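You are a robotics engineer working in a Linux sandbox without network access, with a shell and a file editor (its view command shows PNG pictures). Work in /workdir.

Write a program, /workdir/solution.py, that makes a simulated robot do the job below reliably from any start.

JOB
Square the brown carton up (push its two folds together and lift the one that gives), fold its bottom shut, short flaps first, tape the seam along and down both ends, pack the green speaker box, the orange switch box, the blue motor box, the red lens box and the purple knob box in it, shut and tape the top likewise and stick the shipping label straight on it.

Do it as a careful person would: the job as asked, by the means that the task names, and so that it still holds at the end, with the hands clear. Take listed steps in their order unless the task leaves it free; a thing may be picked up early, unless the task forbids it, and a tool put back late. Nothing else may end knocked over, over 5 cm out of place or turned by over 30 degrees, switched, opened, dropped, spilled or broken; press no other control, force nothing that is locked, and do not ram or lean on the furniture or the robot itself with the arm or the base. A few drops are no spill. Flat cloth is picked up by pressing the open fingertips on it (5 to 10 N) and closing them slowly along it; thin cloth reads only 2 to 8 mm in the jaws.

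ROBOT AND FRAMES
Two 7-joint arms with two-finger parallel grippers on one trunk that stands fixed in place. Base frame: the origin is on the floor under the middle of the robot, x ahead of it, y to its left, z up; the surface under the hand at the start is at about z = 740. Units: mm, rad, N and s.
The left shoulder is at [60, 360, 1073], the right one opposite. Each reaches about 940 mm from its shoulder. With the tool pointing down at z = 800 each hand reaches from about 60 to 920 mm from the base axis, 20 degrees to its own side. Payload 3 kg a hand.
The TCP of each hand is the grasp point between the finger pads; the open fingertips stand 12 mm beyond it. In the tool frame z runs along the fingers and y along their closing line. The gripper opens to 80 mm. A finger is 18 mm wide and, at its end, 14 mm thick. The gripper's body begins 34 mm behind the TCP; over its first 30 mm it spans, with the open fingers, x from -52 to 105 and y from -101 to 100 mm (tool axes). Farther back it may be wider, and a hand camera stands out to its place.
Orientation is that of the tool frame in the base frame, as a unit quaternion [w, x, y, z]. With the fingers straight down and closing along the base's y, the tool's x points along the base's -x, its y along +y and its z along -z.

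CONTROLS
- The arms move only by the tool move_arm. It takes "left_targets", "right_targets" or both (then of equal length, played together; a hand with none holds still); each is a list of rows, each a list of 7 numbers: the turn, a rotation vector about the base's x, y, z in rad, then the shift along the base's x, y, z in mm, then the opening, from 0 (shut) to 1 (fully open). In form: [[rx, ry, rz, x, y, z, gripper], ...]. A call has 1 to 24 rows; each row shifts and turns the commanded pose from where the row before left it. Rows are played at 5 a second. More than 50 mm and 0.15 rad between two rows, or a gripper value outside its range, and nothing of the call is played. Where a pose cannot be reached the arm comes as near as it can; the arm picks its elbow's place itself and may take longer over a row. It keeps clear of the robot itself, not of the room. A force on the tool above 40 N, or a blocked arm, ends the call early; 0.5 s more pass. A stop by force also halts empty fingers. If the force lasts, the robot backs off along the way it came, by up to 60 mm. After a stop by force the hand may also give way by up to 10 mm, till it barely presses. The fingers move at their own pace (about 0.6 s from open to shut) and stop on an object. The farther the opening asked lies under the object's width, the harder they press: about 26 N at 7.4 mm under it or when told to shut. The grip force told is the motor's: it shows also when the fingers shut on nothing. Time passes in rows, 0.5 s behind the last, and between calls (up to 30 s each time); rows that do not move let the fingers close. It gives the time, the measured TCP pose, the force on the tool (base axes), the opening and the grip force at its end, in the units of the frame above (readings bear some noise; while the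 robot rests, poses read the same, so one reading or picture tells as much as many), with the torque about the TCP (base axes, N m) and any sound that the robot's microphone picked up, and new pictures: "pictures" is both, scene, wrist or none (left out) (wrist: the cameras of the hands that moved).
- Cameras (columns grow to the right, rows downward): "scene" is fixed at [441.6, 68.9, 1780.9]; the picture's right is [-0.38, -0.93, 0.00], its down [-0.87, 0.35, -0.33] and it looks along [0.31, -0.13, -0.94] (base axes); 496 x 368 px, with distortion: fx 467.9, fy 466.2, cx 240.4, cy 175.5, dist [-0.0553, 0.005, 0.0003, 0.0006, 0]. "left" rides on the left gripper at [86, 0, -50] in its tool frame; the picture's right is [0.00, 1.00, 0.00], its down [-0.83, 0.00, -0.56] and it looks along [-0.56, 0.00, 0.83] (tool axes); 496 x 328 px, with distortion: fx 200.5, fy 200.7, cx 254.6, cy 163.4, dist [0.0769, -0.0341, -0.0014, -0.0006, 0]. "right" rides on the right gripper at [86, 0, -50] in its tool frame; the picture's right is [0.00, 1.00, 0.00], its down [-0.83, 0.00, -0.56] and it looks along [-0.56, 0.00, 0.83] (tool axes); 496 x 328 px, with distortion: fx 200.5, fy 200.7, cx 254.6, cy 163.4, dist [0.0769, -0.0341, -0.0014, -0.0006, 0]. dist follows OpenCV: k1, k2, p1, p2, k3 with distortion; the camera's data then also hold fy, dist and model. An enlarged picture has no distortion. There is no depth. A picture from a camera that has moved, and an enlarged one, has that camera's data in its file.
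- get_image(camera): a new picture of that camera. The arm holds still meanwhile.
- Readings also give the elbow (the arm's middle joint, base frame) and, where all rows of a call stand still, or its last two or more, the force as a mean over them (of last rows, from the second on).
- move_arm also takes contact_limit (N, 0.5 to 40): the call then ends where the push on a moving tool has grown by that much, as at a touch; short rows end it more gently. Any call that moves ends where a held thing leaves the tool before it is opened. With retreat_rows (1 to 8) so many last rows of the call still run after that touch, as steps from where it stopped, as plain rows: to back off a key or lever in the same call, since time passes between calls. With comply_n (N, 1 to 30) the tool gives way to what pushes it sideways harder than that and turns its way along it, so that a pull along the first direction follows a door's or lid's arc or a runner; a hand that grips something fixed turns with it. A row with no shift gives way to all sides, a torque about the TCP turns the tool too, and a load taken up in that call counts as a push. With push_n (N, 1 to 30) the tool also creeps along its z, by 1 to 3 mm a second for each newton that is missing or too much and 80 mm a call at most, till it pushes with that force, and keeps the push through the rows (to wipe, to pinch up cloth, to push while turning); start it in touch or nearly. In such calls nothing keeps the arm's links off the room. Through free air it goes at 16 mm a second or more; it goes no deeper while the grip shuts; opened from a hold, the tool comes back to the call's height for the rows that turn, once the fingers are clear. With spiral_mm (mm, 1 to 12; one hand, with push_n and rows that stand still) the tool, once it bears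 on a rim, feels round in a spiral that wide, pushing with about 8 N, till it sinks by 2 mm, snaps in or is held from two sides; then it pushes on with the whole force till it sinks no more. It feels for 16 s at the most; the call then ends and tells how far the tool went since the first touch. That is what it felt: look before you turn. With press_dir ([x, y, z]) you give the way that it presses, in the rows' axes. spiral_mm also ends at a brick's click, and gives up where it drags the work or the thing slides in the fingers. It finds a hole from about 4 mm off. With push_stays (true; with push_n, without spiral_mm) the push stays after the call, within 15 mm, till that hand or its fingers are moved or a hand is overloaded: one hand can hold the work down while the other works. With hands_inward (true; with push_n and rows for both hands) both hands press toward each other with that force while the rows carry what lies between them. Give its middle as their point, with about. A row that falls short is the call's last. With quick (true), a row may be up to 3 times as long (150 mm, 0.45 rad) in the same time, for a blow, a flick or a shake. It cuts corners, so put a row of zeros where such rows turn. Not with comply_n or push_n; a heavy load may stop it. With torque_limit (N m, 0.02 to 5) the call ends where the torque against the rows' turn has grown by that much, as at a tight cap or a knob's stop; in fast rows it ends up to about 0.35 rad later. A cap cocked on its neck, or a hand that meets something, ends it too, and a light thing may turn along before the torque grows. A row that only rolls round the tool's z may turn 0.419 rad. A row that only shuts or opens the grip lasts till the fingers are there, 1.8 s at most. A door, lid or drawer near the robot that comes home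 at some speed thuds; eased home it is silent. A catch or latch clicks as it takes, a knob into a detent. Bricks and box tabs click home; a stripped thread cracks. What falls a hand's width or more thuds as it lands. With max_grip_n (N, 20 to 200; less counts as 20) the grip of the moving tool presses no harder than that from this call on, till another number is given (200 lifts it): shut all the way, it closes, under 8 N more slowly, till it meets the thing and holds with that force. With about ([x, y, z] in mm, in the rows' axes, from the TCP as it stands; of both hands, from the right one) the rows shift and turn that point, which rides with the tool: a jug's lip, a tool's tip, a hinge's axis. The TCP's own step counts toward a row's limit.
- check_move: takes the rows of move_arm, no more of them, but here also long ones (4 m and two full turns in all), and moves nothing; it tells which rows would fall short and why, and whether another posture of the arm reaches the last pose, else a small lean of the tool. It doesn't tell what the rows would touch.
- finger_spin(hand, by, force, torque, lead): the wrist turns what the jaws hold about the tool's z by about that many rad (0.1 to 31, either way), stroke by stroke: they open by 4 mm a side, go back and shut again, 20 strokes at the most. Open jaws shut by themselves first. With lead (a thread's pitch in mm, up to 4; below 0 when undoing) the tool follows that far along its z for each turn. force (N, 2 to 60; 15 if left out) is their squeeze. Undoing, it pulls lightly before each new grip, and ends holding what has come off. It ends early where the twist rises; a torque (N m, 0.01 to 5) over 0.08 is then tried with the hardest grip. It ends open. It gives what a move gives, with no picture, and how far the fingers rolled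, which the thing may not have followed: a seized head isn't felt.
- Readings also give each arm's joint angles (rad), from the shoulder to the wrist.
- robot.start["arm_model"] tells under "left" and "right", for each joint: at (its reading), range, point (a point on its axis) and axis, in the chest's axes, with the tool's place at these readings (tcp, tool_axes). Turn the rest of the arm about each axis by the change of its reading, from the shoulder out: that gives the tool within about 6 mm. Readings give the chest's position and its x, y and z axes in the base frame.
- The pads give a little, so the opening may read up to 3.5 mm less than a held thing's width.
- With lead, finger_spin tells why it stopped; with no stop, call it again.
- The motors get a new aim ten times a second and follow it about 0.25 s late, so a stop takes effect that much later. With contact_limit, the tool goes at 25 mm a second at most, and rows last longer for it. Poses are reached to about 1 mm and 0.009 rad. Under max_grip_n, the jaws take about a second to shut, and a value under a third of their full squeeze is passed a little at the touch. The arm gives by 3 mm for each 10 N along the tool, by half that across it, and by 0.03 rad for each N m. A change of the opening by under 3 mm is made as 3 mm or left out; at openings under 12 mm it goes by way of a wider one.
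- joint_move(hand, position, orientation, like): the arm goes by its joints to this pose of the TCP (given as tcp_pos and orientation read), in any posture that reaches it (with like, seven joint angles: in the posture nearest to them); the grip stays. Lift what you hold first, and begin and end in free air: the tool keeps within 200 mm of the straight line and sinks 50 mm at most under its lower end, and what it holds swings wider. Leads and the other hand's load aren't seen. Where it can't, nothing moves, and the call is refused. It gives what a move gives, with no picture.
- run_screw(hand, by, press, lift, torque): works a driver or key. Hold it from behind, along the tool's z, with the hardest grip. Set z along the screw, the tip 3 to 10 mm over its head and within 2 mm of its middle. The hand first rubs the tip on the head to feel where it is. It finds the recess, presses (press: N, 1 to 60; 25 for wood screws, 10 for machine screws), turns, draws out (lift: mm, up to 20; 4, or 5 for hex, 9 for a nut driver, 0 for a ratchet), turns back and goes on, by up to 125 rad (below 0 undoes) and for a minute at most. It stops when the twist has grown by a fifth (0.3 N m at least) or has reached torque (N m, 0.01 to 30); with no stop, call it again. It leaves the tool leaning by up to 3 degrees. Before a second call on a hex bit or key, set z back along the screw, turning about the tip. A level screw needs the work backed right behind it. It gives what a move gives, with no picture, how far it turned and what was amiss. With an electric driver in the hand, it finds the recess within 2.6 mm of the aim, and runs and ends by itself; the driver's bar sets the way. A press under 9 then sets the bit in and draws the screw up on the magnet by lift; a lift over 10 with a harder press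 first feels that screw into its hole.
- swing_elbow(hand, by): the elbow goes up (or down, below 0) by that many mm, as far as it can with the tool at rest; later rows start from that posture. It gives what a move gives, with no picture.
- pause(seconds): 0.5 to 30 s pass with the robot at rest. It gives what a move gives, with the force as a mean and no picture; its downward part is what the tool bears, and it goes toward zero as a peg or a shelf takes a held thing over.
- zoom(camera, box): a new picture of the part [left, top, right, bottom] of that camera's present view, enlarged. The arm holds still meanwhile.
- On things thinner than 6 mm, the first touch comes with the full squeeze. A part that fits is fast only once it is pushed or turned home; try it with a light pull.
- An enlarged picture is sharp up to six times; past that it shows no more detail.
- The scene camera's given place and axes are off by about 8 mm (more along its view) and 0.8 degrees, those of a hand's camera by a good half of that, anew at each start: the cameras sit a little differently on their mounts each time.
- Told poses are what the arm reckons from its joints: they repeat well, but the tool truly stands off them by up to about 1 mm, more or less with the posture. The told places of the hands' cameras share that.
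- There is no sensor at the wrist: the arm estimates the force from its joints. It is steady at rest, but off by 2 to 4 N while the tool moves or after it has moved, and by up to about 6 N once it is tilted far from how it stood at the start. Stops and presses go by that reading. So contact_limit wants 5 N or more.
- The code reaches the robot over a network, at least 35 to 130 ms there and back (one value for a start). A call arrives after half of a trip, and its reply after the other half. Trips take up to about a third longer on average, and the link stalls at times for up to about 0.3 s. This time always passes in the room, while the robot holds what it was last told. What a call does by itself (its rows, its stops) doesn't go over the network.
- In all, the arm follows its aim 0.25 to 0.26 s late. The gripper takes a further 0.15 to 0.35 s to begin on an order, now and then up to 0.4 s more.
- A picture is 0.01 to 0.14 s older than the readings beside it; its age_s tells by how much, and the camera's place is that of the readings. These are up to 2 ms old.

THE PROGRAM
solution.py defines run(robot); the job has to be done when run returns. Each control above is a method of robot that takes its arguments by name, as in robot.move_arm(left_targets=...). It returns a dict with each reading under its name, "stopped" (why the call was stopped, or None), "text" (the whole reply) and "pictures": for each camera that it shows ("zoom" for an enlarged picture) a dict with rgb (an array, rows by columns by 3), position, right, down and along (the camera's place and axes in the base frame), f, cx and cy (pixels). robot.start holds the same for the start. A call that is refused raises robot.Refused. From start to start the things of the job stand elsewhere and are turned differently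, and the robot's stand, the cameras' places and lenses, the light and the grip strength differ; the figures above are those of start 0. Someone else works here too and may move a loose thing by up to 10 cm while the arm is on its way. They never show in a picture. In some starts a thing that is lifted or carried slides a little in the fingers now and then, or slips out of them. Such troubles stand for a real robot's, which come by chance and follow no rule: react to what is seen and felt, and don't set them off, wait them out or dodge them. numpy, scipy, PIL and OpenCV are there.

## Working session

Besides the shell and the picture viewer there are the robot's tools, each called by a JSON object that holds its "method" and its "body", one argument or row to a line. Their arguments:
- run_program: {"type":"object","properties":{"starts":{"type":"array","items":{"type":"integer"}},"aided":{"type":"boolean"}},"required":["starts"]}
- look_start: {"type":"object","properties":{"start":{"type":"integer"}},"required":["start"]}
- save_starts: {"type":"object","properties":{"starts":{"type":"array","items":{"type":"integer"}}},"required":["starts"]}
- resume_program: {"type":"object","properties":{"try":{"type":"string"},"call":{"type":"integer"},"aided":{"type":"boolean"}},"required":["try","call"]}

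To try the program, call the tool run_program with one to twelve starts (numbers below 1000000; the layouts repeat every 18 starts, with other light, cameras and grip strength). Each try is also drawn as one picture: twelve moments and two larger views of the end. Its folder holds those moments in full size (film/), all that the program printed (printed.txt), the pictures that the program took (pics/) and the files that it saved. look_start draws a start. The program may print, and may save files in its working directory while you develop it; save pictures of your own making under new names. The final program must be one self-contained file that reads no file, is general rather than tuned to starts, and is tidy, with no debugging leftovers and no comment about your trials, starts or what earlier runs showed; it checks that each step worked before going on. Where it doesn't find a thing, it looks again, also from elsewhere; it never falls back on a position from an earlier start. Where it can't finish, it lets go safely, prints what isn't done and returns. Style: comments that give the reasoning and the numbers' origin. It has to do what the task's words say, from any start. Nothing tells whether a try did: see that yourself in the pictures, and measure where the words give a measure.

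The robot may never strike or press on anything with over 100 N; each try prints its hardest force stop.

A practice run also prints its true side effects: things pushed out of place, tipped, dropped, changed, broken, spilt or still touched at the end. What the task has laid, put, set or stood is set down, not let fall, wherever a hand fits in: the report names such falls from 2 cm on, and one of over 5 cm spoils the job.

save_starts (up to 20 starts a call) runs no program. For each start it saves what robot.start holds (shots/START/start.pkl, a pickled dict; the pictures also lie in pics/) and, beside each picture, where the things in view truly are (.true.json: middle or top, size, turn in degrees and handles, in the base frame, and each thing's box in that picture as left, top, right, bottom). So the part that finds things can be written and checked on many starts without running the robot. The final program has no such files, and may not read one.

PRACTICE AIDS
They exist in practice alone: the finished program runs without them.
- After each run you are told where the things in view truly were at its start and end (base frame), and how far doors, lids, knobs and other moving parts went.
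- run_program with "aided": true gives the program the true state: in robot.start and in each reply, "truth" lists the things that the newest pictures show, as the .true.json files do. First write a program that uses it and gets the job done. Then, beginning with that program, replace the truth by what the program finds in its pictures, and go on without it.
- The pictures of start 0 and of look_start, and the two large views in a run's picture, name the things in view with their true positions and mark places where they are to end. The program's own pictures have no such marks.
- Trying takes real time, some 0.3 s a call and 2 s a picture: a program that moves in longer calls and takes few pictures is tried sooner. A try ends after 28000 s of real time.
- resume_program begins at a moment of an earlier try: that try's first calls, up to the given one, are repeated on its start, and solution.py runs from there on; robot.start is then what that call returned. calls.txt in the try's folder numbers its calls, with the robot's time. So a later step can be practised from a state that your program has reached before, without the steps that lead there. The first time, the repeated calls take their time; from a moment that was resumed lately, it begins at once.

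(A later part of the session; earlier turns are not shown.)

{"method": "run_program", "body": {
  "starts": [10008,10009,10010,10013,10016,10017,10018,10020,10021,10022,10024,10025]
}}

```text
start 10008: the program ran to its end; ended at 1614 s after 863 calls; force stops 0; side effects: none; picture: runs/093_start10008/film.png
truly, at the start (base frame, mm): brown carton middle [664.0, -163.0, 742.0], turned -75.0 degrees; green speaker box middle [774.0, 307.0, 757.0], turned 7.0 degrees; brown carton inside top [621.0, -174.0, 818.0], turned -75.0 degrees; orange switch box middle [644.0, 31.0, 757.0], turned 52.0 degrees; blue motor box middle [907.0, 166.0, 757.0], turned -106.0 degrees; red lens box middle [731.0, 175.0, 757.0], turned 62.0 degrees; purple knob box middle [832.0, 66.0, 757.0], turned 175.0 degrees; shipping label middle [943.0, -450.0, 815.0], turned -88.0 degrees; brown carton front bottom flap middle [578.0, -185.0, 742.0], turned to 0.0 degrees (shut 90.0, open 0.0); brown carton left bottom flap middle [573.0, -150.0, 748.0], turned to 0.0 degrees (shut 90.0, open 0.0); brown carton back bottom flap middle [617.0, -330.0, 751.0], turned to 0.0 degrees (shut 90.0, open 0.0); brown carton left wall middle [655.0, -129.0, 748.0], turned to 2.0 degrees (shut 90.0, open 0.0); brown carton back wall middle [702.0, -307.0, 751.0], turned to 178.0 degrees (shut 90.0, open 0.0); brown carton left top flap middle [737.0, -107.0, 748.0], turned to 0.0 degrees (shut 90.0, open 0.0); brown carton front top flap middle [750.0, -140.0, 742.0], turned to 0.0 degrees (shut 90.0, open 0.0); brown carton back top flap middle [788.0, -285.0, 751.0], turned to 0.0 degrees (shut 90.0, open 0.0)
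truly, at the end (base frame, mm): brown carton middle [730.0, 28.0, 792.0], turned -66.0 degrees; shipping label middle [626.0, -23.0, 846.0], turned 23.0 degrees; brown carton right top flap middle [689.0, -73.0, 839.0], turned to 89.6 degrees (shut 90.0, open 0.0); brown carton left top flap middle [632.0, 63.0, 839.0], turned to 89.6 degrees (shut 90.0, open 0.0); brown carton right wall middle [706.0, -108.0, 792.0], turned to 88.1 degrees (shut 90.0, open 0.0); brown carton left wall middle [615.0, 97.0, 792.0], turned to 88.1 degrees (shut 90.0, open 0.0); brown carton back top flap middle [626.0, -23.0, 844.0], turned to 88.8 degrees (shut 90.0, open 0.0); brown carton front top flap middle [695.0, 12.0, 844.0], turned to 88.6 degrees (shut 90.0, open 0.0); brown carton back wall middle [591.0, -39.0, 792.0], turned to 91.9 degrees (shut 90.0, open 0.0); leaflet middle [1006.0, -157.0, 873.0], turned -87.0 degrees; label feeder middle [969.0, -450.0, 777.0], turned -88.0 degrees; red tape gun middle [737.0, -632.0, 769.0], turned 12.0 degrees
truly, parts that move: brown carton front bottom flap turns from 90 (shut) to 0 (open) degrees: 0 at the start, 0 to 90.3 on the way, 90 at the end; brown carton left bottom flap turns from 90 (shut) to 0 (open) degrees: 0 at the start, 0 to 149.5 on the way, 89.7 at the end; brown carton back bottom flap turns from 90 (shut) to 0 (open) degrees: 0 at the start, -2.2 to 90.4 on the way, 90 at the end; brown carton left wall turns from 90 (shut) to 0 (open) degrees: 2 at the start, 2 to 135 on the way, 88.1 at the end; brown carton back wall turns from 90 (shut) to 0 (open) degrees: 178 at the start, 45 to 178 on the way, 91.9 at the end; brown carton left top flap turns from 90 (shut) to 0 (open) degrees: 0 at the start, -109.1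 to 107.4 on the way, 89.6 at the end; brown carton front top flap turns from 90 (shut) to 0 (open) degrees: 0 at the start, -91.7 to 89.7 on the way, 88.6 at the end; brown carton back top flap turns from 90 (shut) to 0 (open) degrees: 0 at the start, -90.2 to 88.8 on the way, 88.8 at the end

start 10009: the program ran to its end; ended at 1962 s after 1043 calls; force stops 0; side effects: none; picture: runs/093_start10009/film.png
truly, at the start (base frame, mm): brown carton middle [700.0, 15.0, 742.0], turned -90.0 degrees; green speaker box middle [620.0, 202.0, 757.0], turned -87.0 degrees; brown carton inside top [655.0, 15.0, 818.0], turned -90.0 degrees; orange switch box middle [566.0, 315.0, 757.0], turned -7.0 degrees; blue motor box middle [828.0, 326.0, 757.0], turned 119.0 degrees; red lens box middle [712.0, 330.0, 757.0], turned -42.0 degrees; purple knob box middle [797.0, 166.0, 757.0], turned -8.0 degrees; shipping label middle [870.0, -295.0, 815.0], turned -90.0 degrees; brown carton back bottom flap middle [611.0, -135.0, 751.0], turned to 0.0 degrees (shut 90.0, open 0.0); brown carton front bottom flap middle [611.0, 15.0, 742.0], turned to 0.0 degrees (shut 90.0, open 0.0); brown carton left bottom flap middle [615.0, 50.0, 748.0], turned to 0.0 degrees (shut 90.0, open 0.0); brown carton back wall middle [700.0, -135.0, 751.0], turned to 178.0 degrees (shut 90.0, open 0.0); brown carton left wall middle [700.0, 50.0, 748.0], turned to 2.0 degrees (shut 90.0, open 0.0); brown carton back top flap middle [789.0, -135.0, 751.0], turned to 0.0 degrees (shut 90.0, open 0.0); brown carton front top flap middle [789.0, 15.0, 742.0], turned to 0.0 degrees (shut 90.0, open 0.0); brown carton left top flap middle [785.0, 50.0, 748.0], turned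 to 0.0 degrees (shut 90.0, open 0.0)
truly, at the end (base frame, mm): brown carton middle [706.0, 28.0, 792.0], turned -66.0 degrees; shipping label middle [603.0, -23.0, 845.0], turned 23.0 degrees; brown carton right top flap middle [665.0, -73.0, 839.0], turned to 89.7 degrees (shut 90.0, open 0.0); red tape gun middle [673.0, -458.0, 769.0], turned 10.0 degrees; brown carton right wall middle [682.0, -108.0, 792.0], turned to 88.0 degrees (shut 90.0, open 0.0); brown carton left top flap middle [608.0, 63.0, 839.0], turned to 89.7 degrees (shut 90.0, open 0.0); brown carton left wall middle [592.0, 97.0, 792.0], turned to 88.0 degrees (shut 90.0, open 0.0); brown carton back top flap middle [602.0, -23.0, 843.0], turned to 90.0 degrees (shut 90.0, open 0.0); brown carton front top flap middle [671.0, 13.0, 843.0], turned to 89.9 degrees (shut 90.0, open 0.0); label feeder middle [896.0, -295.0, 777.0], turned -90.0 degrees; brown carton back wall middle [567.0, -39.0, 792.0], turned to 92.0 degrees (shut 90.0, open 0.0)
truly, parts that move: brown carton back bottom flap turns from 90 (shut) to 0 (open) degrees: 0 at the start, -2.3 to 90.4 on the way, 90 at the end; brown carton front bottom flap turns from 90 (shut) to 0 (open) degrees: 0 at the start, 0 to 90.3 on the way, 90 at the end; brown carton left bottom flap turns from 90 (shut) to 0 (open) degrees: 0 at the start, 0 to 143.8 on the way, 89.7 at the end; brown carton back wall turns from 90 (shut) to 0 (open) degrees: 178 at the start, 45 to 178 on the way, 92 at the end; brown carton left wall turns from 90 (shut) to 0 (open) degrees: 2 at the start, 2 to 135 on the way, 88 at the end; brown carton back top flap turns from 90 (shut) to 0 (open) degrees: 0 at the start, -90.7 to 90 on the way, 90 at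 the end; brown carton front top flap turns from 90 (shut) to 0 (open) degrees: 0 at the start, -91.3 to 89.9 on the way, 89.9 at the end; brown carton left top flap turns from 90 (shut) to 0 (open) degrees: 0 at the start, -108.6 to 107.3 on the way, 89.7 at the end
Drawing back: a move was cut short (stopped in row 16 (right hand): the held thing left the tool; the commanded pose is now the measured one)
Drawing back: a move was cut short (stopped in row 4 (left hand): the held thing left the tool; the commanded pose is now the measured one)
Drawing back: a move was cut short (stopped in row 4 (left hand): the held thing left the tool; the commanded pose is now the measured one)
Drawing back: the tape gun has slid in the fingers

start 10010: the program ran to its end; ended at 1515 s after 811 calls; force stops 0; side effects: none; picture: runs/093_start10010/film.png
truly, at the start (base frame, mm): brown carton middle [737.0, -64.0, 742.0], turned -94.0 degrees; green speaker box middle [706.0, 217.0, 757.0], turned -163.0 degrees; brown carton inside top [692.0, -61.0, 818.0], turned -94.0 degrees; orange switch box middle [719.0, 319.0, 757.0], turned 108.0 degrees; blue motor box middle [561.0, 273.0, 757.0], turned 92.0 degrees; red lens box middle [591.0, 173.0, 757.0], turned 9.0 degrees; purple knob box middle [834.0, 213.0, 757.0], turned -97.0 degrees; shipping label middle [908.0, -352.0, 815.0], turned -80.0 degrees; brown carton back bottom flap middle [639.0, -208.0, 751.0], turned to 0.0 degrees (shut 90.0, open 0.0); brown carton back wall middle [727.0, -214.0, 751.0], turned to 178.0 degrees (shut 90.0, open 0.0); brown carton front bottom flap middle [648.0, -58.0, 742.0], turned to 0.0 degrees (shut 90.0, open 0.0); brown carton left bottom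 flap middle [654.0, -23.0, 748.0], turned to 0.0 degrees (shut 90.0, open 0.0); brown carton back top flap middle [816.0, -219.0, 751.0], turned to 0.0 degrees (shut 90.0, open 0.0); brown carton left wall middle [739.0, -29.0, 748.0], turned to 2.0 degrees (shut 90.0, open 0.0); brown carton front top flap middle [826.0, -70.0, 742.0], turned to 0.0 degrees (shut 90.0, open 0.0); brown carton left top flap middle [824.0, -35.0, 748.0], turned to 0.0 degrees (shut 90.0, open 0.0)
truly, at the end (base frame, mm): brown carton middle [729.0, 28.0, 792.0], turned -66.0 degrees; shipping label middle [629.0, -21.0, 845.0], turned 24.0 degrees; brown carton right top flap middle [690.0, -73.0, 839.0], turned to 89.7 degrees (shut 90.0, open 0.0); brown carton left top flap middle [631.0, 62.0, 839.0], turned to 89.7 degrees (shut 90.0, open 0.0); brown carton right wall middle [706.0, -107.0, 792.0], turned to 88.0 degrees (shut 90.0, open 0.0); brown carton left wall middle [614.0, 96.0, 792.0], turned to 88.0 degrees (shut 90.0, open 0.0); brown carton back top flap middle [626.0, -24.0, 843.0], turned to 89.8 degrees (shut 90.0, open 0.0); brown carton front top flap middle [694.0, 13.0, 843.0], turned to 89.6 degrees (shut 90.0, open 0.0); red tape gun middle [686.0, -541.0, 769.0], turned 17.0 degrees; brown carton back wall middle [591.0, -39.0, 792.0], turned to 92.0 degrees (shut 90.0, open 0.0); label feeder middle [933.0, -347.0, 777.0], turned -80.0 degrees
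truly, parts that move: brown carton back bottom flap turns from 90 (shut) to 0 (open) degrees: 0 at the start, -2.3 to 90.3 on the way, 90 at the end; brown carton back wall turns from 90 (shut) to 0 (open) degrees: 178 at the start, 45 to 178 on the way, 92 at the end; brown carton front bottom flap turns from 90 (shut) to 0 (open) degrees: 0 at the start, -1.5 to 90.3 on the way, 90 at the end; brown carton left bottom flap turns from 90 (shut) to 0 (open) degrees: 0 at the start, 0 to 151.1 on the way, 89.7 at the end; brown carton back top flap turns from 90 (shut) to 0 (open) degrees: 0 at the start, -91.9 to 89.8 on the way, 89.8 at the end; brown carton left wall turns from 90 (shut) to 0 (open) degrees: 2 at the start, 2 to 135 on the way, 88 at the end; brown carton front top flap turns from 90 (shut) to 0 (open) degrees: 0 at the start, -91.3 to 89.7 on the way, 89.6 at the end; brown carton left top flap turns from 90 (shut) to 0 (open) degrees: 0 at the start, -109.1 to 107.1 on the way, 89.7 at the end

start 10013: the program ran to its end; ended at 1877 s after 1016 calls; force stops 0; side effects: none; picture: runs/093_start10013/film.png
truly, at the start (base frame, mm): brown carton middle [694.0, -45.0, 742.0], turned -95.0 degrees; green speaker box middle [584.0, 207.0, 757.0], turned 38.0 degrees; brown carton inside top [649.0, -41.0, 818.0], turned -95.0 degrees; orange switch box middle [600.0, 322.0, 757.0], turned -83.0 degrees; blue motor box middle [692.0, 162.0, 757.0], turned 10.0 degrees; red lens box middle [702.0, 268.0, 757.0], turned -7.0 degrees; purple knob box middle [821.0, 277.0, 757.0], turned -45.0 degrees; shipping label middle [897.0, -354.0, 815.0], turned -86.0 degrees; brown carton back bottom flap middle [592.0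, -187.0, 751.0], turned to 0.0 degrees (shut 90.0, open 0.0); brown carton front bottom flap middle [605.0, -37.0, 742.0], turned to 0.0 degrees (shut 90.0, open 0.0); brown carton back wall middle [681.0, -194.0, 751.0], turned to 178.0 degrees (shut 90.0, open 0.0); brown carton left bottom flap middle [612.0, -3.0, 748.0], turned to 0.0 degrees (shut 90.0, open 0.0); brown carton right wall middle [678.0, -229.0, 744.0], turned to 2.0 degrees (shut 90.0, open 0.0); brown carton left wall middle [697.0, -10.0, 748.0], turned to 2.0 degrees (shut 90.0, open 0.0); brown carton back top flap middle [769.0, -202.0, 751.0], turned to 0.0 degrees (shut 90.0, open 0.0); brown carton front top flap middle [782.0, -52.0, 742.0], turned to 0.0 degrees (shut 90.0, open 0.0)
truly, at the end (base frame, mm): brown carton middle [730.0, 29.0, 792.0], turned -66.0 degrees; shipping label middle [628.0, -23.0, 845.0], turned 24.0 degrees; brown carton right top flap middle [690.0, -73.0, 839.0], turned to 89.7 degrees (shut 90.0, open 0.0); brown carton left top flap middle [632.0, 62.0, 839.0], turned to 89.7 degrees (shut 90.0, open 0.0); brown carton right wall middle [707.0, -107.0, 792.0], turned to 88.0 degrees (shut 90.0, open 0.0); brown carton left wall middle [615.0, 96.0, 792.0], turned to 88.0 degrees (shut 90.0, open 0.0); brown carton back top flap middle [627.0, -24.0, 843.0], turned to 89.8 degrees (shut 90.0, open 0.0); brown carton front top flap middle [695.0, 13.0, 843.0], turned to 89.6 degrees (shut 90.0, open 0.0); brown carton back wall middle [592.0, -39.0, 792.0], turned to 92.0 degrees (shut 90.0, open 0.0); label feeder middle [923.0, -352.0, 777.0], turned -86.0 degrees; red tape gun middle [747.0, -541.0, 769.0], turned -1.0 degrees; leaflet middle [953.0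, -36.0, 873.0], turned -85.0 degrees
truly, parts that move: brown carton back bottom flap turns from 90 (shut) to 0 (open) degrees: 0 at the start, -2.3 to 90.3 on the way, 90 at the end; brown carton front bottom flap turns from 90 (shut) to 0 (open) degrees: 0 at the start, -0.9 to 90.3 on the way, 90 at the end; brown carton back wall turns from 90 (shut) to 0 (open) degrees: 178 at the start, 45 to 178 on the way, 92 at the end; brown carton left bottom flap turns from 90 (shut) to 0 (open) degrees: 0 at the start, 0 to 149.2 on the way, 89.7 at the end; brown carton right wall turns from 90 (shut) to 0 (open) degrees: 2 at the start, 2 to 135 on the way, 88 at the end; brown carton left wall turns from 90 (shut) to 0 (open) degrees: 2 at the start, 2 to 135 on the way, 88 at the end; brown carton back top flap turns from 90 (shut) to 0 (open) degrees: 0 at the start, -91.1 to 89.8 on the way, 89.8 at the end; brown carton front top flap turns from 90 (shut) to 0 (open) degrees: 0 at the start, -90.4 to 89.8 on the way, 89.6 at the end
Drawing back: a move was cut short (stopped in row 8 (right hand): the held thing left the tool; the commanded pose is now the measured one)
Drawing back: a move was cut short (stopped in row 6 (left hand): the held thing left the tool; the commanded pose is now the measured one)

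start 10016: the program ran to its end; ended at 1557 s after 835 calls; force stops 0; side effects: none; picture: runs/093_start10016/film.png
truly, at the start (base frame, mm): brown carton middle [707.0, -70.0, 742.0], turned -105.0 degrees; green speaker box middle [592.0, 164.0, 757.0], turned -125.0 degrees; brown carton inside top [663.0, -58.0, 818.0], turned -105.0 degrees; orange switch box middle [590.0, 340.0, 757.0], turned -126.0 degrees; blue motor box middle [842.0, 260.0, 757.0], turned 50.0 degrees; red lens box middle [718.0, 331.0, 757.0], turned -141.0 degrees; purple knob box middle [795.0, 105.0, 757.0], turned -26.0 degrees; shipping label middle [907.0, -381.0, 815.0], turned -91.0 degrees; brown carton back bottom flap middle [583.0, -192.0, 751.0], turned to 0.0 degrees (shut 90.0, open 0.0); brown carton right bottom flap middle [577.0, -227.0, 744.0], turned to -0.0 degrees (shut 90.0, open 0.0); brown carton back wall middle [669.0, -215.0, 751.0], turned to 178.0 degrees (shut 90.0, open 0.0); brown carton front bottom flap middle [621.0, -47.0, 742.0], turned to 0.0 degrees (shut 90.0, open 0.0); brown carton left bottom flap middle [633.0, -14.0, 748.0], turned to 0.0 degrees (shut 90.0, open 0.0); brown carton back top flap middle [754.0, -237.0, 751.0], turned to 0.0 degrees (shut 90.0, open 0.0); brown carton left wall middle [716.0, -36.0, 748.0], turned to 2.0 degrees (shut 90.0, open 0.0); brown carton front top flap middle [793.0, -92.0, 742.0], turned to 0.0 degrees (shut 90.0, open 0.0)
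truly, at the end (base frame, mm): brown carton middle [730.0, 29.0, 792.0], turned -66.0 degrees; shipping label middle [630.0, -21.0, 846.0], turned 23.0 degrees; brown carton right top flap middle [690.0, -72.0, 839.0], turned to 89.7 degrees (shut 90.0, open 0.0); brown carton left top flap middle [632.0, 64.0, 839.0], turned to 89.7 degrees (shut 90.0, open 0.0); brown carton right wall middle [706.0, -106.0, 792.0], turned to 87.9 degrees (shut 90.0, open 0.0); brown carton left wall middle [615.0, 98.0, 792.0], turned to 87.9 degrees (shut 90.0, open 0.0); brown carton back top flap middle [627.0, -22.0, 844.0], turned to 89.1 degrees (shut 90.0, open 0.0); brown carton front top flap middle [695.0, 14.0, 844.0], turned to 89.1 degrees (shut 90.0, open 0.0); red tape gun middle [684.0, -519.0, 769.0], turned 10.0 degrees; brown carton back wall middle [592.0, -38.0, 792.0], turned to 92.1 degrees (shut 90.0, open 0.0); label feeder middle [933.0, -381.0, 777.0], turned -91.0 degrees
truly, parts that move: brown carton back bottom flap turns from 90 (shut) to 0 (open) degrees: 0 at the start, -2.3 to 90.3 on the way, 90 at the end; brown carton right bottom flap turns from 90 (shut) to 0 (open) degrees: -0 at the start, -0 to 152.2 on the way, 89.7 at the end; brown carton back wall turns from 90 (shut) to 0 (open) degrees: 178 at the start, 45 to 178 on the way, 92.1 at the end; brown carton front bottom flap turns from 90 (shut) to 0 (open) degrees: 0 at the start, 0 to 90.3 on the way, 90 at the end; brown carton left bottom flap turns from 90 (shut) to 0 (open) degrees: 0 at the start, 0 to 147.5 on the way, 89.7 at the end; brown carton back top flap turns from 90 (shut) to 0 (open) degrees: 0 at the start, -90.7 to 89.2 on the way, 89.1 at the end; brown carton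 left wall turns from 90 (shut) to 0 (open) degrees: 2 at the start, 2 to 135 on the way, 87.9 at the end; brown carton front top flap turns from 90 (shut) to 0 (open) degrees: 0 at the start, -91.9 to 90 on the way, 89.1 at the end
Drawing back: the blue box has moved

start 10017: the program ran to its end; ended at 1671 s after 892 calls; force stops 0; side effects: none; picture: runs/093_start10017/film.png
truly, at the start (base frame, mm): brown carton middle [682.0, -68.0, 742.0], turned -77.0 degrees; green speaker box middle [624.0, 160.0, 757.0], turned 40.0 degrees; brown carton inside top [639.0, -77.0, 818.0], turned -77.0 degrees; orange switch box middle [859.0, 228.0, 757.0], turned 3.0 degrees; blue motor box middle [717.0, 139.0, 757.0], turned -88.0 degrees; red lens box middle [755.0, 339.0, 757.0], turned -88.0 degrees; purple knob box middle [834.0, 114.0, 757.0], turned 76.0 degrees; shipping label middle [947.0, -366.0, 815.0], turned -105.0 degrees; brown carton back bottom flap middle [628.0, -233.0, 751.0], turned to 0.0 degrees (shut 90.0, open 0.0); brown carton front bottom flap middle [596.0, -87.0, 742.0], turned to 0.0 degrees (shut 90.0, open 0.0); brown carton left bottom flap middle [592.0, -52.0, 748.0], turned to 0.0 degrees (shut 90.0, open 0.0); brown carton back wall middle [715.0, -214.0, 751.0], turned to 178.0 degrees (shut 90.0, open 0.0); brown carton left wall middle [675.0, -33.0, 748.0], turned to 2.0 degrees (shut 90.0, open 0.0); brown carton back top flap middle [802.0, -194.0, 751.0], turned to 0.0 degrees (shut 90.0, open 0.0); brown carton front top flap middle [769.0, -48.0, 742.0], turned to 0.0 degrees (shut 90.0, open 0.0); brown carton left top flap middle [757.0, -15.0, 748.0], turned to 0.0 degrees (shut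 90.0, open 0.0)
truly, at the end (base frame, mm): brown carton middle [732.0, 29.0, 792.0], turned -66.0 degrees; shipping label middle [627.0, -23.0, 846.0], turned 24.0 degrees; brown carton right top flap middle [691.0, -72.0, 839.0], turned to 89.7 degrees (shut 90.0, open 0.0); brown carton left top flap middle [634.0, 64.0, 839.0], turned to 89.6 degrees (shut 90.0, open 0.0); brown carton right wall middle [708.0, -107.0, 792.0], turned to 88.0 degrees (shut 90.0, open 0.0); brown carton left wall middle [617.0, 98.0, 792.0], turned to 88.0 degrees (shut 90.0, open 0.0); brown carton back top flap middle [628.0, -22.0, 844.0], turned to 88.9 degrees (shut 90.0, open 0.0); brown carton front top flap middle [697.0, 14.0, 844.0], turned to 88.6 degrees (shut 90.0, open 0.0); red tape gun middle [724.0, -503.0, 769.0], turned 10.0 degrees; brown carton back wall middle [594.0, -37.0, 792.0], turned to 92.0 degrees (shut 90.0, open 0.0); label feeder middle [971.0, -372.0, 777.0], turned -105.0 degrees
truly, parts that move: brown carton back bottom flap turns from 90 (shut) to 0 (open) degrees: 0 at the start, -2.3 to 90.3 on the way, 90 at the end; brown carton front bottom flap turns from 90 (shut) to 0 (open) degrees: 0 at the start, 0 to 90.3 on the way, 90 at the end; brown carton left bottom flap turns from 90 (shut) to 0 (open) degrees: 0 at the start, 0 to 147.8 on the way, 89.7 at the end; brown carton back wall turns from 90 (shut) to 0 (open) degrees: 178 at the start, 45 to 178 on the way, 92 at the end; brown carton left wall turns from 90 (shut) to 0 (open) degrees: 2 at the start, 2 to 135 on the way, 88 at the end; brown carton back top flap turns from 90 (shut) to 0 (open) degrees: 0 at the start, -91.5 to 88.9 on the way, 88.9 at the end; brown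 carton front top flap turns from 90 (shut) to 0 (open) degrees: 0 at the start, -91.4 to 89.9 on the way, 88.6 at the end; brown carton left top flap turns from 90 (shut) to 0 (open) degrees: 0 at the start, -109.7 to 107.2 on the way, 89.6 at the end
Drawing back: a move was cut short (stopped in row 2 (left hand): the force on the tool changed by as much as was asked; the commanded pose now lies on the row's line, as far along as the tool got)
Drawing back: a move was cut short (stopped in row 5 (left hand): the held thing left the tool; the commanded pose is now the measured one)
Drawing back: a move was cut short (stopped in row 6 (left hand): the held thing left the tool; the commanded pose is now the measured one)

start 10018: the program ran to its end; ended at 1701 s after 915 calls; force stops 0; side effects: none; picture: runs/093_start10018/film.png
truly, at the start (base frame, mm): brown carton middle [672.0, -103.0, 742.0], turned -100.0 degrees; green speaker box middle [576.0, 96.0, 757.0], turned 167.0 degrees; brown carton inside top [628.0, -95.0, 818.0], turned -100.0 degrees; orange switch box middle [562.0, 209.0, 757.0], turned 51.0 degrees; blue motor box middle [740.0, 98.0, 757.0], turned 79.0 degrees; red lens box middle [868.0, 183.0, 757.0], turned -11.0 degrees; purple knob box middle [682.0, 228.0, 757.0], turned -38.0 degrees; shipping label middle [907.0, -422.0, 815.0], turned -94.0 degrees; brown carton back bottom flap middle [559.0, -236.0, 751.0], turned to 0.0 degrees (shut 90.0, open 0.0); brown carton back wall middle [647.0, -250.0, 751.0], turned to 178.0 degrees (shut 90.0, open 0.0); brown carton front bottom flap middle [584.0, -88.0, 742.0], turned to 0.0 degrees (shut 90.0, open 0.0); brown carton left bottom flap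 middle [594.0, -54.0, 748.0], turned to 0.0 degrees (shut 90.0, open 0.0); brown carton back top flap middle [735.0, -265.0, 751.0], turned to 0.0 degrees (shut 90.0, open 0.0); brown carton left wall middle [678.0, -68.0, 748.0], turned to 2.0 degrees (shut 90.0, open 0.0); brown carton front top flap middle [759.0, -117.0, 742.0], turned to 0.0 degrees (shut 90.0, open 0.0); brown carton left top flap middle [761.0, -82.0, 748.0], turned to 0.0 degrees (shut 90.0, open 0.0)
truly, at the end (base frame, mm): brown carton middle [729.0, 30.0, 792.0], turned -66.0 degrees; shipping label middle [627.0, -21.0, 845.0], turned 24.0 degrees; brown carton right top flap middle [690.0, -72.0, 839.0], turned to 89.8 degrees (shut 90.0, open 0.0); brown carton left top flap middle [631.0, 63.0, 839.0], turned to 89.8 degrees (shut 90.0, open 0.0); brown carton right wall middle [707.0, -106.0, 792.0], turned to 88.0 degrees (shut 90.0, open 0.0); brown carton left wall middle [614.0, 97.0, 792.0], turned to 88.0 degrees (shut 90.0, open 0.0); brown carton back top flap middle [626.0, -23.0, 843.0], turned to 90.1 degrees (shut 90.0, open 0.0); brown carton front top flap middle [695.0, 14.0, 843.0], turned to 90.1 degrees (shut 90.0, open 0.0); brown carton back wall middle [592.0, -38.0, 792.0], turned to 92.0 degrees (shut 90.0, open 0.0); label feeder middle [933.0, -424.0, 777.0], turned -94.0 degrees; leaflet middle [963.0, -96.0, 873.0], turned -93.0 degrees; red tape gun middle [747.0, -597.0, 769.0], turned 0.0 degrees
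truly, parts that move: brown carton back bottom flap turns from 90 (shut) to 0 (open) degrees: 0 at the start, -2.2 to 90.3 on the way, 90 at the end; brown carton back wall turns from 90 (shut) to 0 (open) degrees: 178 at the start, 45 to 178 on the way, 92 at the end; brown carton front bottom flap turns from 90 (shut) to 0 (open) degrees: 0 at the start, 0 to 90.3 on the way, 90 at the end; brown carton left bottom flap turns from 90 (shut) to 0 (open) degrees: 0 at the start, 0 to 149.6 on the way, 89.7 at the end; brown carton back top flap turns from 90 (shut) to 0 (open) degrees: 0 at the start, -91.2 to 90.3 on the way, 90.1 at the end; brown carton left wall turns from 90 (shut) to 0 (open) degrees: 2 at the start, 2 to 135 on the way, 88 at the end; brown carton front top flap turns from 90 (shut) to 0 (open) degrees: 0 at the start, -90.5 to 90.3 on the way, 90.1 at the end; brown carton left top flap turns from 90 (shut) to 0 (open) degrees: 0 at the start, -108.6 to 107.3 on the way, 89.8 at the end
Drawing back: a move was cut short (stopped in row 3 (left hand): the force on the tool changed by as much as was asked; the commanded pose now lies on the row's line, as far along as the tool got)
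Drawing back: the green box lay under the carton's flaps

start 10020: the program ran to its end; ended at 1537 s after 816 calls; force stops 0; side effects: none; picture: runs/093_start10020/film.png
truly, at the start (base frame, mm): brown carton middle [700.0, 65.0, 742.0], turned -90.0 degrees; green speaker box middle [649.0, 310.0, 757.0], turned -117.0 degrees; brown carton inside top [655.0, 65.0, 818.0], turned -90.0 degrees; orange switch box middle [640.0, 418.0, 757.0], turned 77.0 degrees; blue motor box middle [837.0, 366.0, 757.0], turned 125.0 degrees; red lens box middle [758.0, 228.0, 757.0], turned -175.0 degrees; purple knob box middle [539.0, 319.0, 757.0], turned 87.0 degrees; shipping label middle [870.0, -245.0, 815.0], turned -90.0 degrees; brown carton back bottom flap middle [611.0, -85.0, 751.0], turned to 0.0 degrees (shut 90.0, open 0.0); brown carton back wall middle [700.0, -85.0, 751.0], turned to 178.0 degrees (shut 90.0, open 0.0); brown carton back top flap middle [789.0, -85.0, 751.0], turned to 0.0 degrees (shut 90.0, open 0.0); brown carton front bottom flap middle [611.0, 65.0, 742.0], turned to 0.0 degrees (shut 90.0, open 0.0); brown carton left bottom flap middle [615.0, 100.0, 748.0], turned to 0.0 degrees (shut 90.0, open 0.0); brown carton left wall middle [700.0, 100.0, 748.0], turned to 2.0 degrees (shut 90.0, open 0.0); brown carton front top flap middle [789.0, 65.0, 742.0], turned to 0.0 degrees (shut 90.0, open 0.0); brown carton left top flap middle [785.0, 100.0, 748.0], turned to 0.0 degrees (shut 90.0, open 0.0)
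truly, at the end (base frame, mm): brown carton middle [704.0, 27.0, 792.0], turned -66.0 degrees; shipping label middle [603.0, -20.0, 845.0], turned 24.0 degrees; red tape gun middle [673.0, -405.0, 769.0], turned 10.0 degrees; brown carton right top flap middle [663.0, -74.0, 839.0], turned to 89.7 degrees (shut 90.0, open 0.0); brown carton right wall middle [679.0, -109.0, 792.0], turned to 88.0 degrees (shut 90.0, open 0.0); brown carton left top flap middle [606.0, 62.0, 839.0], turned to 89.7 degrees (shut 90.0, open 0.0); brown carton left wall middle [589.0, 96.0, 792.0], turned to 88.0 degrees (shut 90.0, open 0.0); brown carton back top flap middle [600.0, -24.0, 843.0], turned to 90.0 degrees (shut 90.0, open 0.0); brown carton front top flap middle [669.0, 12.0, 843.0], turned to 89.9 degrees (shut 90.0, open 0.0); label feeder middle [896.0, -245.0, 777.0], turned -90.0 degrees; brown carton back wall middle [565.0, -39.0, 792.0], turned to 92.0 degrees (shut 90.0, open 0.0)
truly, parts that move: brown carton back bottom flap turns from 90 (shut) to 0 (open) degrees: 0 at the start, -2.3 to 90.3 on the way, 90 at the end; brown carton back wall turns from 90 (shut) to 0 (open) degrees: 178 at the start, 45 to 178 on the way, 92 at the end; brown carton back top flap turns from 90 (shut) to 0 (open) degrees: 0 at the start, -90.5 to 90.1 on the way, 90 at the end; brown carton front bottom flap turns from 90 (shut) to 0 (open) degrees: 0 at the start, 0 to 90.3 on the way, 90 at the end; brown carton left bottom flap turns from 90 (shut) to 0 (open) degrees: 0 at the start, 0 to 148.8 on the way, 89.7 at the end; brown carton left wall turns from 90 (shut) to 0 (open) degrees: 2 at the start, 2 to 135 on the way, 88 at the end; brown carton front top flap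 turns from 90 (shut) to 0 (open) degrees: 0 at the start, -91.3 to 90 on the way, 89.9 at the end; brown carton left top flap turns from 90 (shut) to 0 (open) degrees: 0 at the start, -109.1 to 107.3 on the way, 89.7 at the end

start 10021: the program ran to its end; ended at 1651 s after 887 calls; force stops 0; side effects: none; picture: runs/093_start10021/film.png
truly, at the start (base frame, mm): brown carton middle [739.0, -133.0, 742.0], turned -100.0 degrees; green speaker box middle [760.0, 55.0, 757.0], turned 113.0 degrees; brown carton inside top [695.0, -125.0, 818.0], turned -100.0 degrees; orange switch box middle [642.0, 131.0, 757.0], turned -104.0 degrees; blue motor box middle [794.0, 196.0, 757.0], turned 159.0 degrees; red lens box middle [679.0, 335.0, 757.0], turned 7.0 degrees; purple knob box middle [903.0, 185.0, 757.0], turned -176.0 degrees; shipping label middle [947.0, -395.0, 815.0], turned -90.0 degrees; brown carton back bottom flap middle [624.0, -264.0, 751.0], turned to 0.0 degrees (shut 90.0, open 0.0); brown carton back wall middle [712.0, -280.0, 751.0], turned to 178.0 degrees (shut 90.0, open 0.0); brown carton front bottom flap middle [651.0, -117.0, 742.0], turned to 0.0 degrees (shut 90.0, open 0.0); brown carton left bottom flap middle [661.0, -83.0, 748.0], turned to 0.0 degrees (shut 90.0, open 0.0); brown carton left wall middle [745.0, -98.0, 748.0], turned to 2.0 degrees (shut 90.0, open 0.0); brown carton back top flap middle [799.0, -296.0, 751.0], turned to 0.0 degrees (shut 90.0, open 0.0); brown carton front top flap middle [826.0, -149.0, 742.0], turned to 0.0 degrees (shut 90.0, open 0.0); brown carton left top flap middle [828.0, -114.0, 748.0], turned to 0.0 degrees (shut 90.0, open 0.0)
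truly, at the end (base frame, mm): brown carton middle [729.0, 29.0, 792.0], turned -66.0 degrees; shipping label middle [626.0, -24.0, 845.0], turned 23.0 degrees; brown carton right top flap middle [688.0, -72.0, 839.0], turned to 89.7 degrees (shut 90.0, open 0.0); brown carton left top flap middle [631.0, 64.0, 839.0], turned to 89.7 degrees (shut 90.0, open 0.0); brown carton right wall middle [705.0, -106.0, 792.0], turned to 88.0 degrees (shut 90.0, open 0.0); brown carton left wall middle [615.0, 99.0, 792.0], turned to 88.0 degrees (shut 90.0, open 0.0); brown carton back top flap middle [625.0, -21.0, 843.0], turned to 90.0 degrees (shut 90.0, open 0.0); brown carton front top flap middle [694.0, 14.0, 843.0], turned to 90.0 degrees (shut 90.0, open 0.0); brown carton back wall middle [590.0, -37.0, 792.0], turned to 92.0 degrees (shut 90.0, open 0.0); red tape gun middle [784.0, -571.0, 769.0], turned -2.0 degrees; label feeder middle [973.0, -395.0, 777.0], turned -90.0 degrees
truly, parts that move: brown carton back bottom flap turns from 90 (shut) to 0 (open) degrees: 0 at the start, -2.3 to 90.4 on the way, 90 at the end; brown carton back wall turns from 90 (shut) to 0 (open) degrees: 178 at the start, 45 to 178 on the way, 92 at the end; brown carton front bottom flap turns from 90 (shut) to 0 (open) degrees: 0 at the start, 0 to 90.3 on the way, 90 at the end; brown carton left bottom flap turns from 90 (shut) to 0 (open) degrees: 0 at the start, 0 to 147 on the way, 89.7 at the end; brown carton left wall turns from 90 (shut) to 0 (open) degrees: 2 at the start, 2 to 135 on the way, 88 at the end; brown carton back top flap turns from 90 (shut) to 0 (open) degrees: 0 at the start, -91.5 to 90.3 on the way, 90 at the end; brown carton front top flap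 turns from 90 (shut) to 0 (open) degrees: 0 at the start, -91.5 to 90.3 on the way, 90 at the end; brown carton left top flap turns from 90 (shut) to 0 (open) degrees: 0 at the start, -108.1 to 106 on the way, 89.7 at the end

start 10022: the program ran to its end; ended at 1520 s after 817 calls; force stops 1, the hardest at 40 N; side effects: none; picture: runs/093_start10022/film.png
truly, at the start (base frame, mm): brown carton middle [701.0, -19.0, 742.0], turned -104.0 degrees; green speaker box middle [806.0, 150.0, 757.0], turned -12.0 degrees; brown carton inside top [658.0, -8.0, 818.0], turned -104.0 degrees; orange switch box middle [634.0, 316.0, 757.0], turned -6.0 degrees; blue motor box middle [706.0, 162.0, 757.0], turned 3.0 degrees; red lens box middle [720.0, 312.0, 757.0], turned -85.0 degrees; purple knob box middle [809.0, 262.0, 757.0], turned 82.0 degrees; shipping label middle [870.0, -295.0, 815.0], turned -90.0 degrees; brown carton back bottom flap middle [578.0, -142.0, 751.0], turned to 0.0 degrees (shut 90.0, open 0.0); brown carton back wall middle [664.0, -164.0, 751.0], turned to 178.0 degrees (shut 90.0, open 0.0); brown carton front bottom flap middle [615.0, 3.0, 742.0], turned to 0.0 degrees (shut 90.0, open 0.0); brown carton left bottom flap middle [628.0, 36.0, 748.0], turned to 0.0 degrees (shut 90.0, open 0.0); brown carton back top flap middle [750.0, -186.0, 751.0], turned to 0.0 degrees (shut 90.0, open 0.0); brown carton left wall middle [710.0, 15.0, 748.0], turned to 2.0 degrees (shut 90.0, open 0.0); brown carton front top flap middle [788.0, -41.0, 742.0], turned to 0.0 degrees (shut 90.0, open 0.0); brown carton left top flap middle [792.0, -6.0, 748.0], turned to 0.0 degrees (shut 90.0, open 0.0)
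truly, at the end (base frame, mm): brown carton middle [706.0, 28.0, 792.0], turned -66.0 degrees; shipping label middle [603.0, -18.0, 845.0], turned 24.0 degrees; brown carton right top flap middle [665.0, -73.0, 839.0], turned to 89.7 degrees (shut 90.0, open 0.0); red tape gun middle [675.0, -457.0, 769.0], turned 11.0 degrees; brown carton right wall middle [682.0, -107.0, 792.0], turned to 88.0 degrees (shut 90.0, open 0.0); brown carton left top flap middle [608.0, 63.0, 839.0], turned to 89.7 degrees (shut 90.0, open 0.0); brown carton left wall middle [591.0, 97.0, 792.0], turned to 88.0 degrees (shut 90.0, open 0.0); brown carton back top flap middle [602.0, -23.0, 843.0], turned to 89.7 degrees (shut 90.0, open 0.0); brown carton front top flap middle [671.0, 13.0, 843.0], turned to 89.5 degrees (shut 90.0, open 0.0); label feeder middle [896.0, -295.0, 777.0], turned -90.0 degrees; brown carton back wall middle [567.0, -39.0, 792.0], turned to 92.0 degrees (shut 90.0, open 0.0)
truly, parts that move: brown carton back bottom flap turns from 90 (shut) to 0 (open) degrees: 0 at the start, -2.2 to 90.3 on the way, 90 at the end; brown carton back wall turns from 90 (shut) to 0 (open) degrees: 178 at the start, 45 to 178 on the way, 92 at the end; brown carton front bottom flap turns from 90 (shut) to 0 (open) degrees: 0 at the start, 0 to 90.3 on the way, 90 at the end; brown carton left bottom flap turns from 90 (shut) to 0 (open) degrees: 0 at the start, 0 to 148 on the way, 89.7 at the end; brown carton back top flap turns from 90 (shut) to 0 (open) degrees: 0 at the start, -90.1 to 89.8 on the way, 89.7 at the end; brown carton left wall turns from 90 (shut) to 0 (open) degrees: 2 at the start, 2 to 135 on the way, 88 at the end; brown carton front top flap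 turns from 90 (shut) to 0 (open) degrees: 0 at the start, -91.3 to 89.7 on the way, 89.5 at the end; brown carton left top flap turns from 90 (shut) to 0 (open) degrees: 0 at the start, -108.1 to 106.5 on the way, 89.7 at the end

start 10024: the program ran to its end; ended at 1651 s after 888 calls; force stops 0; side effects: none; picture: runs/093_start10024/film.png
truly, at the start (base frame, mm): brown carton middle [656.0, -82.0, 742.0], turned -99.0 degrees; green speaker box middle [635.0, 120.0, 757.0], turned 47.0 degrees; brown carton inside top [612.0, -75.0, 818.0], turned -99.0 degrees; orange switch box middle [585.0, 264.0, 757.0], turned -46.0 degrees; blue motor box middle [756.0, 99.0, 757.0], turned -124.0 degrees; red lens box middle [746.0, 335.0, 757.0], turned -9.0 degrees; purple knob box middle [918.0, 186.0, 757.0], turned -120.0 degrees; shipping label middle [925.0, -417.0, 815.0], turned -97.0 degrees; brown carton back wall middle [633.0, -230.0, 751.0], turned to 178.0 degrees (shut 90.0, open 0.0); brown carton back bottom flap middle [546.0, -217.0, 751.0], turned to 0.0 degrees (shut 90.0, open 0.0); brown carton back top flap middle [721.0, -244.0, 751.0], turned to 0.0 degrees (shut 90.0, open 0.0); brown carton right wall middle [628.0, -265.0, 744.0], turned to 2.0 degrees (shut 90.0, open 0.0); brown carton right bottom flap middle [544.0, -252.0, 744.0], turned to -0.0 degrees (shut 90.0, open 0.0); brown carton right top flap middle [712.0, -278.0, 744.0], turned to -0.0 degrees (shut 90.0, open 0.0); brown carton left wall middle [662.0, -47.0, 748.0], turned to 2.0 degrees (shut 90.0, open 0.0); brown carton front bottom flap middle [568.0, -68.0, 742.0], turned to 0.0 degrees (shut 90.0, open 0.0)
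truly, at the end (base frame, mm): brown carton middle [729.0, 28.0, 792.0], turned -66.0 degrees; shipping label middle [627.0, -20.0, 845.0], turned 24.0 degrees; brown carton right top flap middle [689.0, -73.0, 839.0], turned to 89.8 degrees (shut 90.0, open 0.0); brown carton left top flap middle [631.0, 63.0, 839.0], turned to 89.8 degrees (shut 90.0, open 0.0); brown carton right wall middle [706.0, -107.0, 792.0], turned to 88.0 degrees (shut 90.0, open 0.0); brown carton left wall middle [615.0, 97.0, 792.0], turned to 88.0 degrees (shut 90.0, open 0.0); brown carton back top flap middle [626.0, -23.0, 843.0], turned to 90.1 degrees (shut 90.0, open 0.0); brown carton front top flap middle [695.0, 13.0, 843.0], turned to 90.1 degrees (shut 90.0, open 0.0); red tape gun middle [735.0, -528.0, 769.0], turned 18.0 degrees; brown carton back wall middle [591.0, -38.0, 792.0], turned to 92.0 degrees (shut 90.0, open 0.0); label feeder middle [951.0, -420.0, 777.0], turned -97.0 degrees; leaflet middle [984.0, -125.0, 873.0], turned -92.0 degrees
truly, parts that move: brown carton back wall turns from 90 (shut) to 0 (open) degrees: 178 at the start, 91.9 to 178 on the way, 92 at the end; brown carton back bottom flap turns from 90 (shut) to 0 (open) degrees: 0 at the start, 0 to 90 on the way, 90 at the end; brown carton back top flap turns from 90 (shut) to 0 (open) degrees: 0 at the start, -51.4 to 90.3 on the way, 90.1 at the end; brown carton right wall turns from 90 (shut) to 0 (open) degrees: 2 at the start, 2 to 88.1 on the way, 88 at the end; brown carton right bottom flap turns from 90 (shut) to 0 (open) degrees: -0 at the start, -0 to 89.7 on the way, 89.7 at the end; brown carton right top flap turns from 90 (shut) to 0 (open) degrees: -0 at the start, -63.9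 to 106.5 on the way, 89.8 at the end; brown carton left wall turns from 90 (shut) to 0 (open) degrees: 2 at the start, 2 to 88.1 on the way, 88 at the end; brown carton front bottom flap turns from 90 (shut) to 0 (open) degrees: 0 at the start, 0 to 90 on the way, 90 at the end
Drawing back: a move was cut short (stopped in row 2 (left hand): the held thing left the tool; the commanded pose is now the measured one)

start 10025: the program ran to its end; ended at 1687 s after 896 calls; force stops 1, the hardest at 40 N; side effects: none; picture: runs/093_start10025/film.png
truly, at the start (base frame, mm): brown carton middle [693.0, -176.0, 742.0], turned -98.0 degrees; green speaker box middle [555.0, 66.0, 757.0], turned 34.0 degrees; brown carton inside top [649.0, -170.0, 818.0], turned -98.0 degrees; orange switch box middle [586.0, 236.0, 757.0], turned 157.0 degrees; blue motor box middle [646.0, 73.0, 757.0], turned -95.0 degrees; red lens box middle [684.0, 242.0, 757.0], turned 67.0 degrees; purple knob box middle [809.0, 165.0, 757.0], turned -140.0 degrees; shipping label middle [930.0, -463.0, 815.0], turned -115.0 degrees; brown carton back bottom flap middle [585.0, -312.0, 751.0], turned to 0.0 degrees (shut 90.0, open 0.0); brown carton front bottom flap middle [605.0, -164.0, 742.0], turned to 0.0 degrees (shut 90.0, open 0.0); brown carton left bottom flap middle [614.0, -130.0, 748.0], turned to 0.0 degrees (shut 90.0, open 0.0); brown carton right bottom flap middle [584.0, -348.0, 744.0], turned to -0.0 degrees (shut 90.0, open 0.0); brown carton back wall middle [673.0, -324.0, 751.0], turned to 178.0 degrees (shut 90.0, open 0.0); brown carton left wall middle [698.0, -141.0, 748.0], turned to 2.0 degrees (shut 90.0, open 0.0); brown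 carton right wall middle [668.0, -359.0, 744.0], turned to 2.0 degrees (shut 90.0, open 0.0); brown carton back top flap middle [761.0, -336.0, 751.0], turned to 0.0 degrees (shut 90.0, open 0.0)
truly, at the end (base frame, mm): brown carton middle [731.0, 28.0, 792.0], turned -66.0 degrees; shipping label middle [627.0, -25.0, 845.0], turned 24.0 degrees; brown carton right top flap middle [691.0, -73.0, 839.0], turned to 89.7 degrees (shut 90.0, open 0.0); brown carton left top flap middle [633.0, 62.0, 839.0], turned to 89.7 degrees (shut 90.0, open 0.0); brown carton right wall middle [707.0, -108.0, 792.0], turned to 88.0 degrees (shut 90.0, open 0.0); brown carton left wall middle [616.0, 97.0, 792.0], turned to 88.0 degrees (shut 90.0, open 0.0); brown carton back top flap middle [628.0, -24.0, 843.0], turned to 89.8 degrees (shut 90.0, open 0.0); brown carton front top flap middle [696.0, 12.0, 843.0], turned to 89.8 degrees (shut 90.0, open 0.0); brown carton back wall middle [593.0, -39.0, 792.0], turned to 92.0 degrees (shut 90.0, open 0.0); leaflet middle [965.0, -155.0, 873.0], turned -91.0 degrees; label feeder middle [953.0, -473.0, 777.0], turned -115.0 degrees; red tape gun middle [692.0, -649.0, 769.0], turned 18.0 degrees
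truly, parts that move: brown carton back bottom flap turns from 90 (shut) to 0 (open) degrees: 0 at the start, -2.3 to 90.3 on the way, 90 at the end; brown carton front bottom flap turns from 90 (shut) to 0 (open) degrees: 0 at the start, 0 to 90.3 on the way, 90 at the end; brown carton left bottom flap turns from 90 (shut) to 0 (open) degrees: 0 at the start, 0 to 148.4 on the way, 89.7 at the end; brown carton right bottom flap turns from 90 (shut) to 0 (open) degrees: -0 at the start, -0 to 153.3 on the way, 89.7 at the end; brown carton back wall turns from 90 (shut) to 0 (open) degrees: 178 at the start, 45 to 178 on the way, 92 at the end; brown carton left wall turns from 90 (shut) to 0 (open) degrees: 2 at the start, 2 to 135 on the way, 88 at the end; brown carton right wall turns from 90 (shut) to 0 (open) degrees: 2 at the start, 2 to 135 on the way, 88 at the end; brown carton back top flap turns from 90 (shut) to 0 (open) degrees: 0 at the start, -90.2 to 90 on the way, 89.8 at the end
Drawing back: a move was cut short (stopped in row 9 (right hand): the force on the tool passed its limit at 40 N (the readings are from after the stop); the commanded pose is now the measured one)
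```

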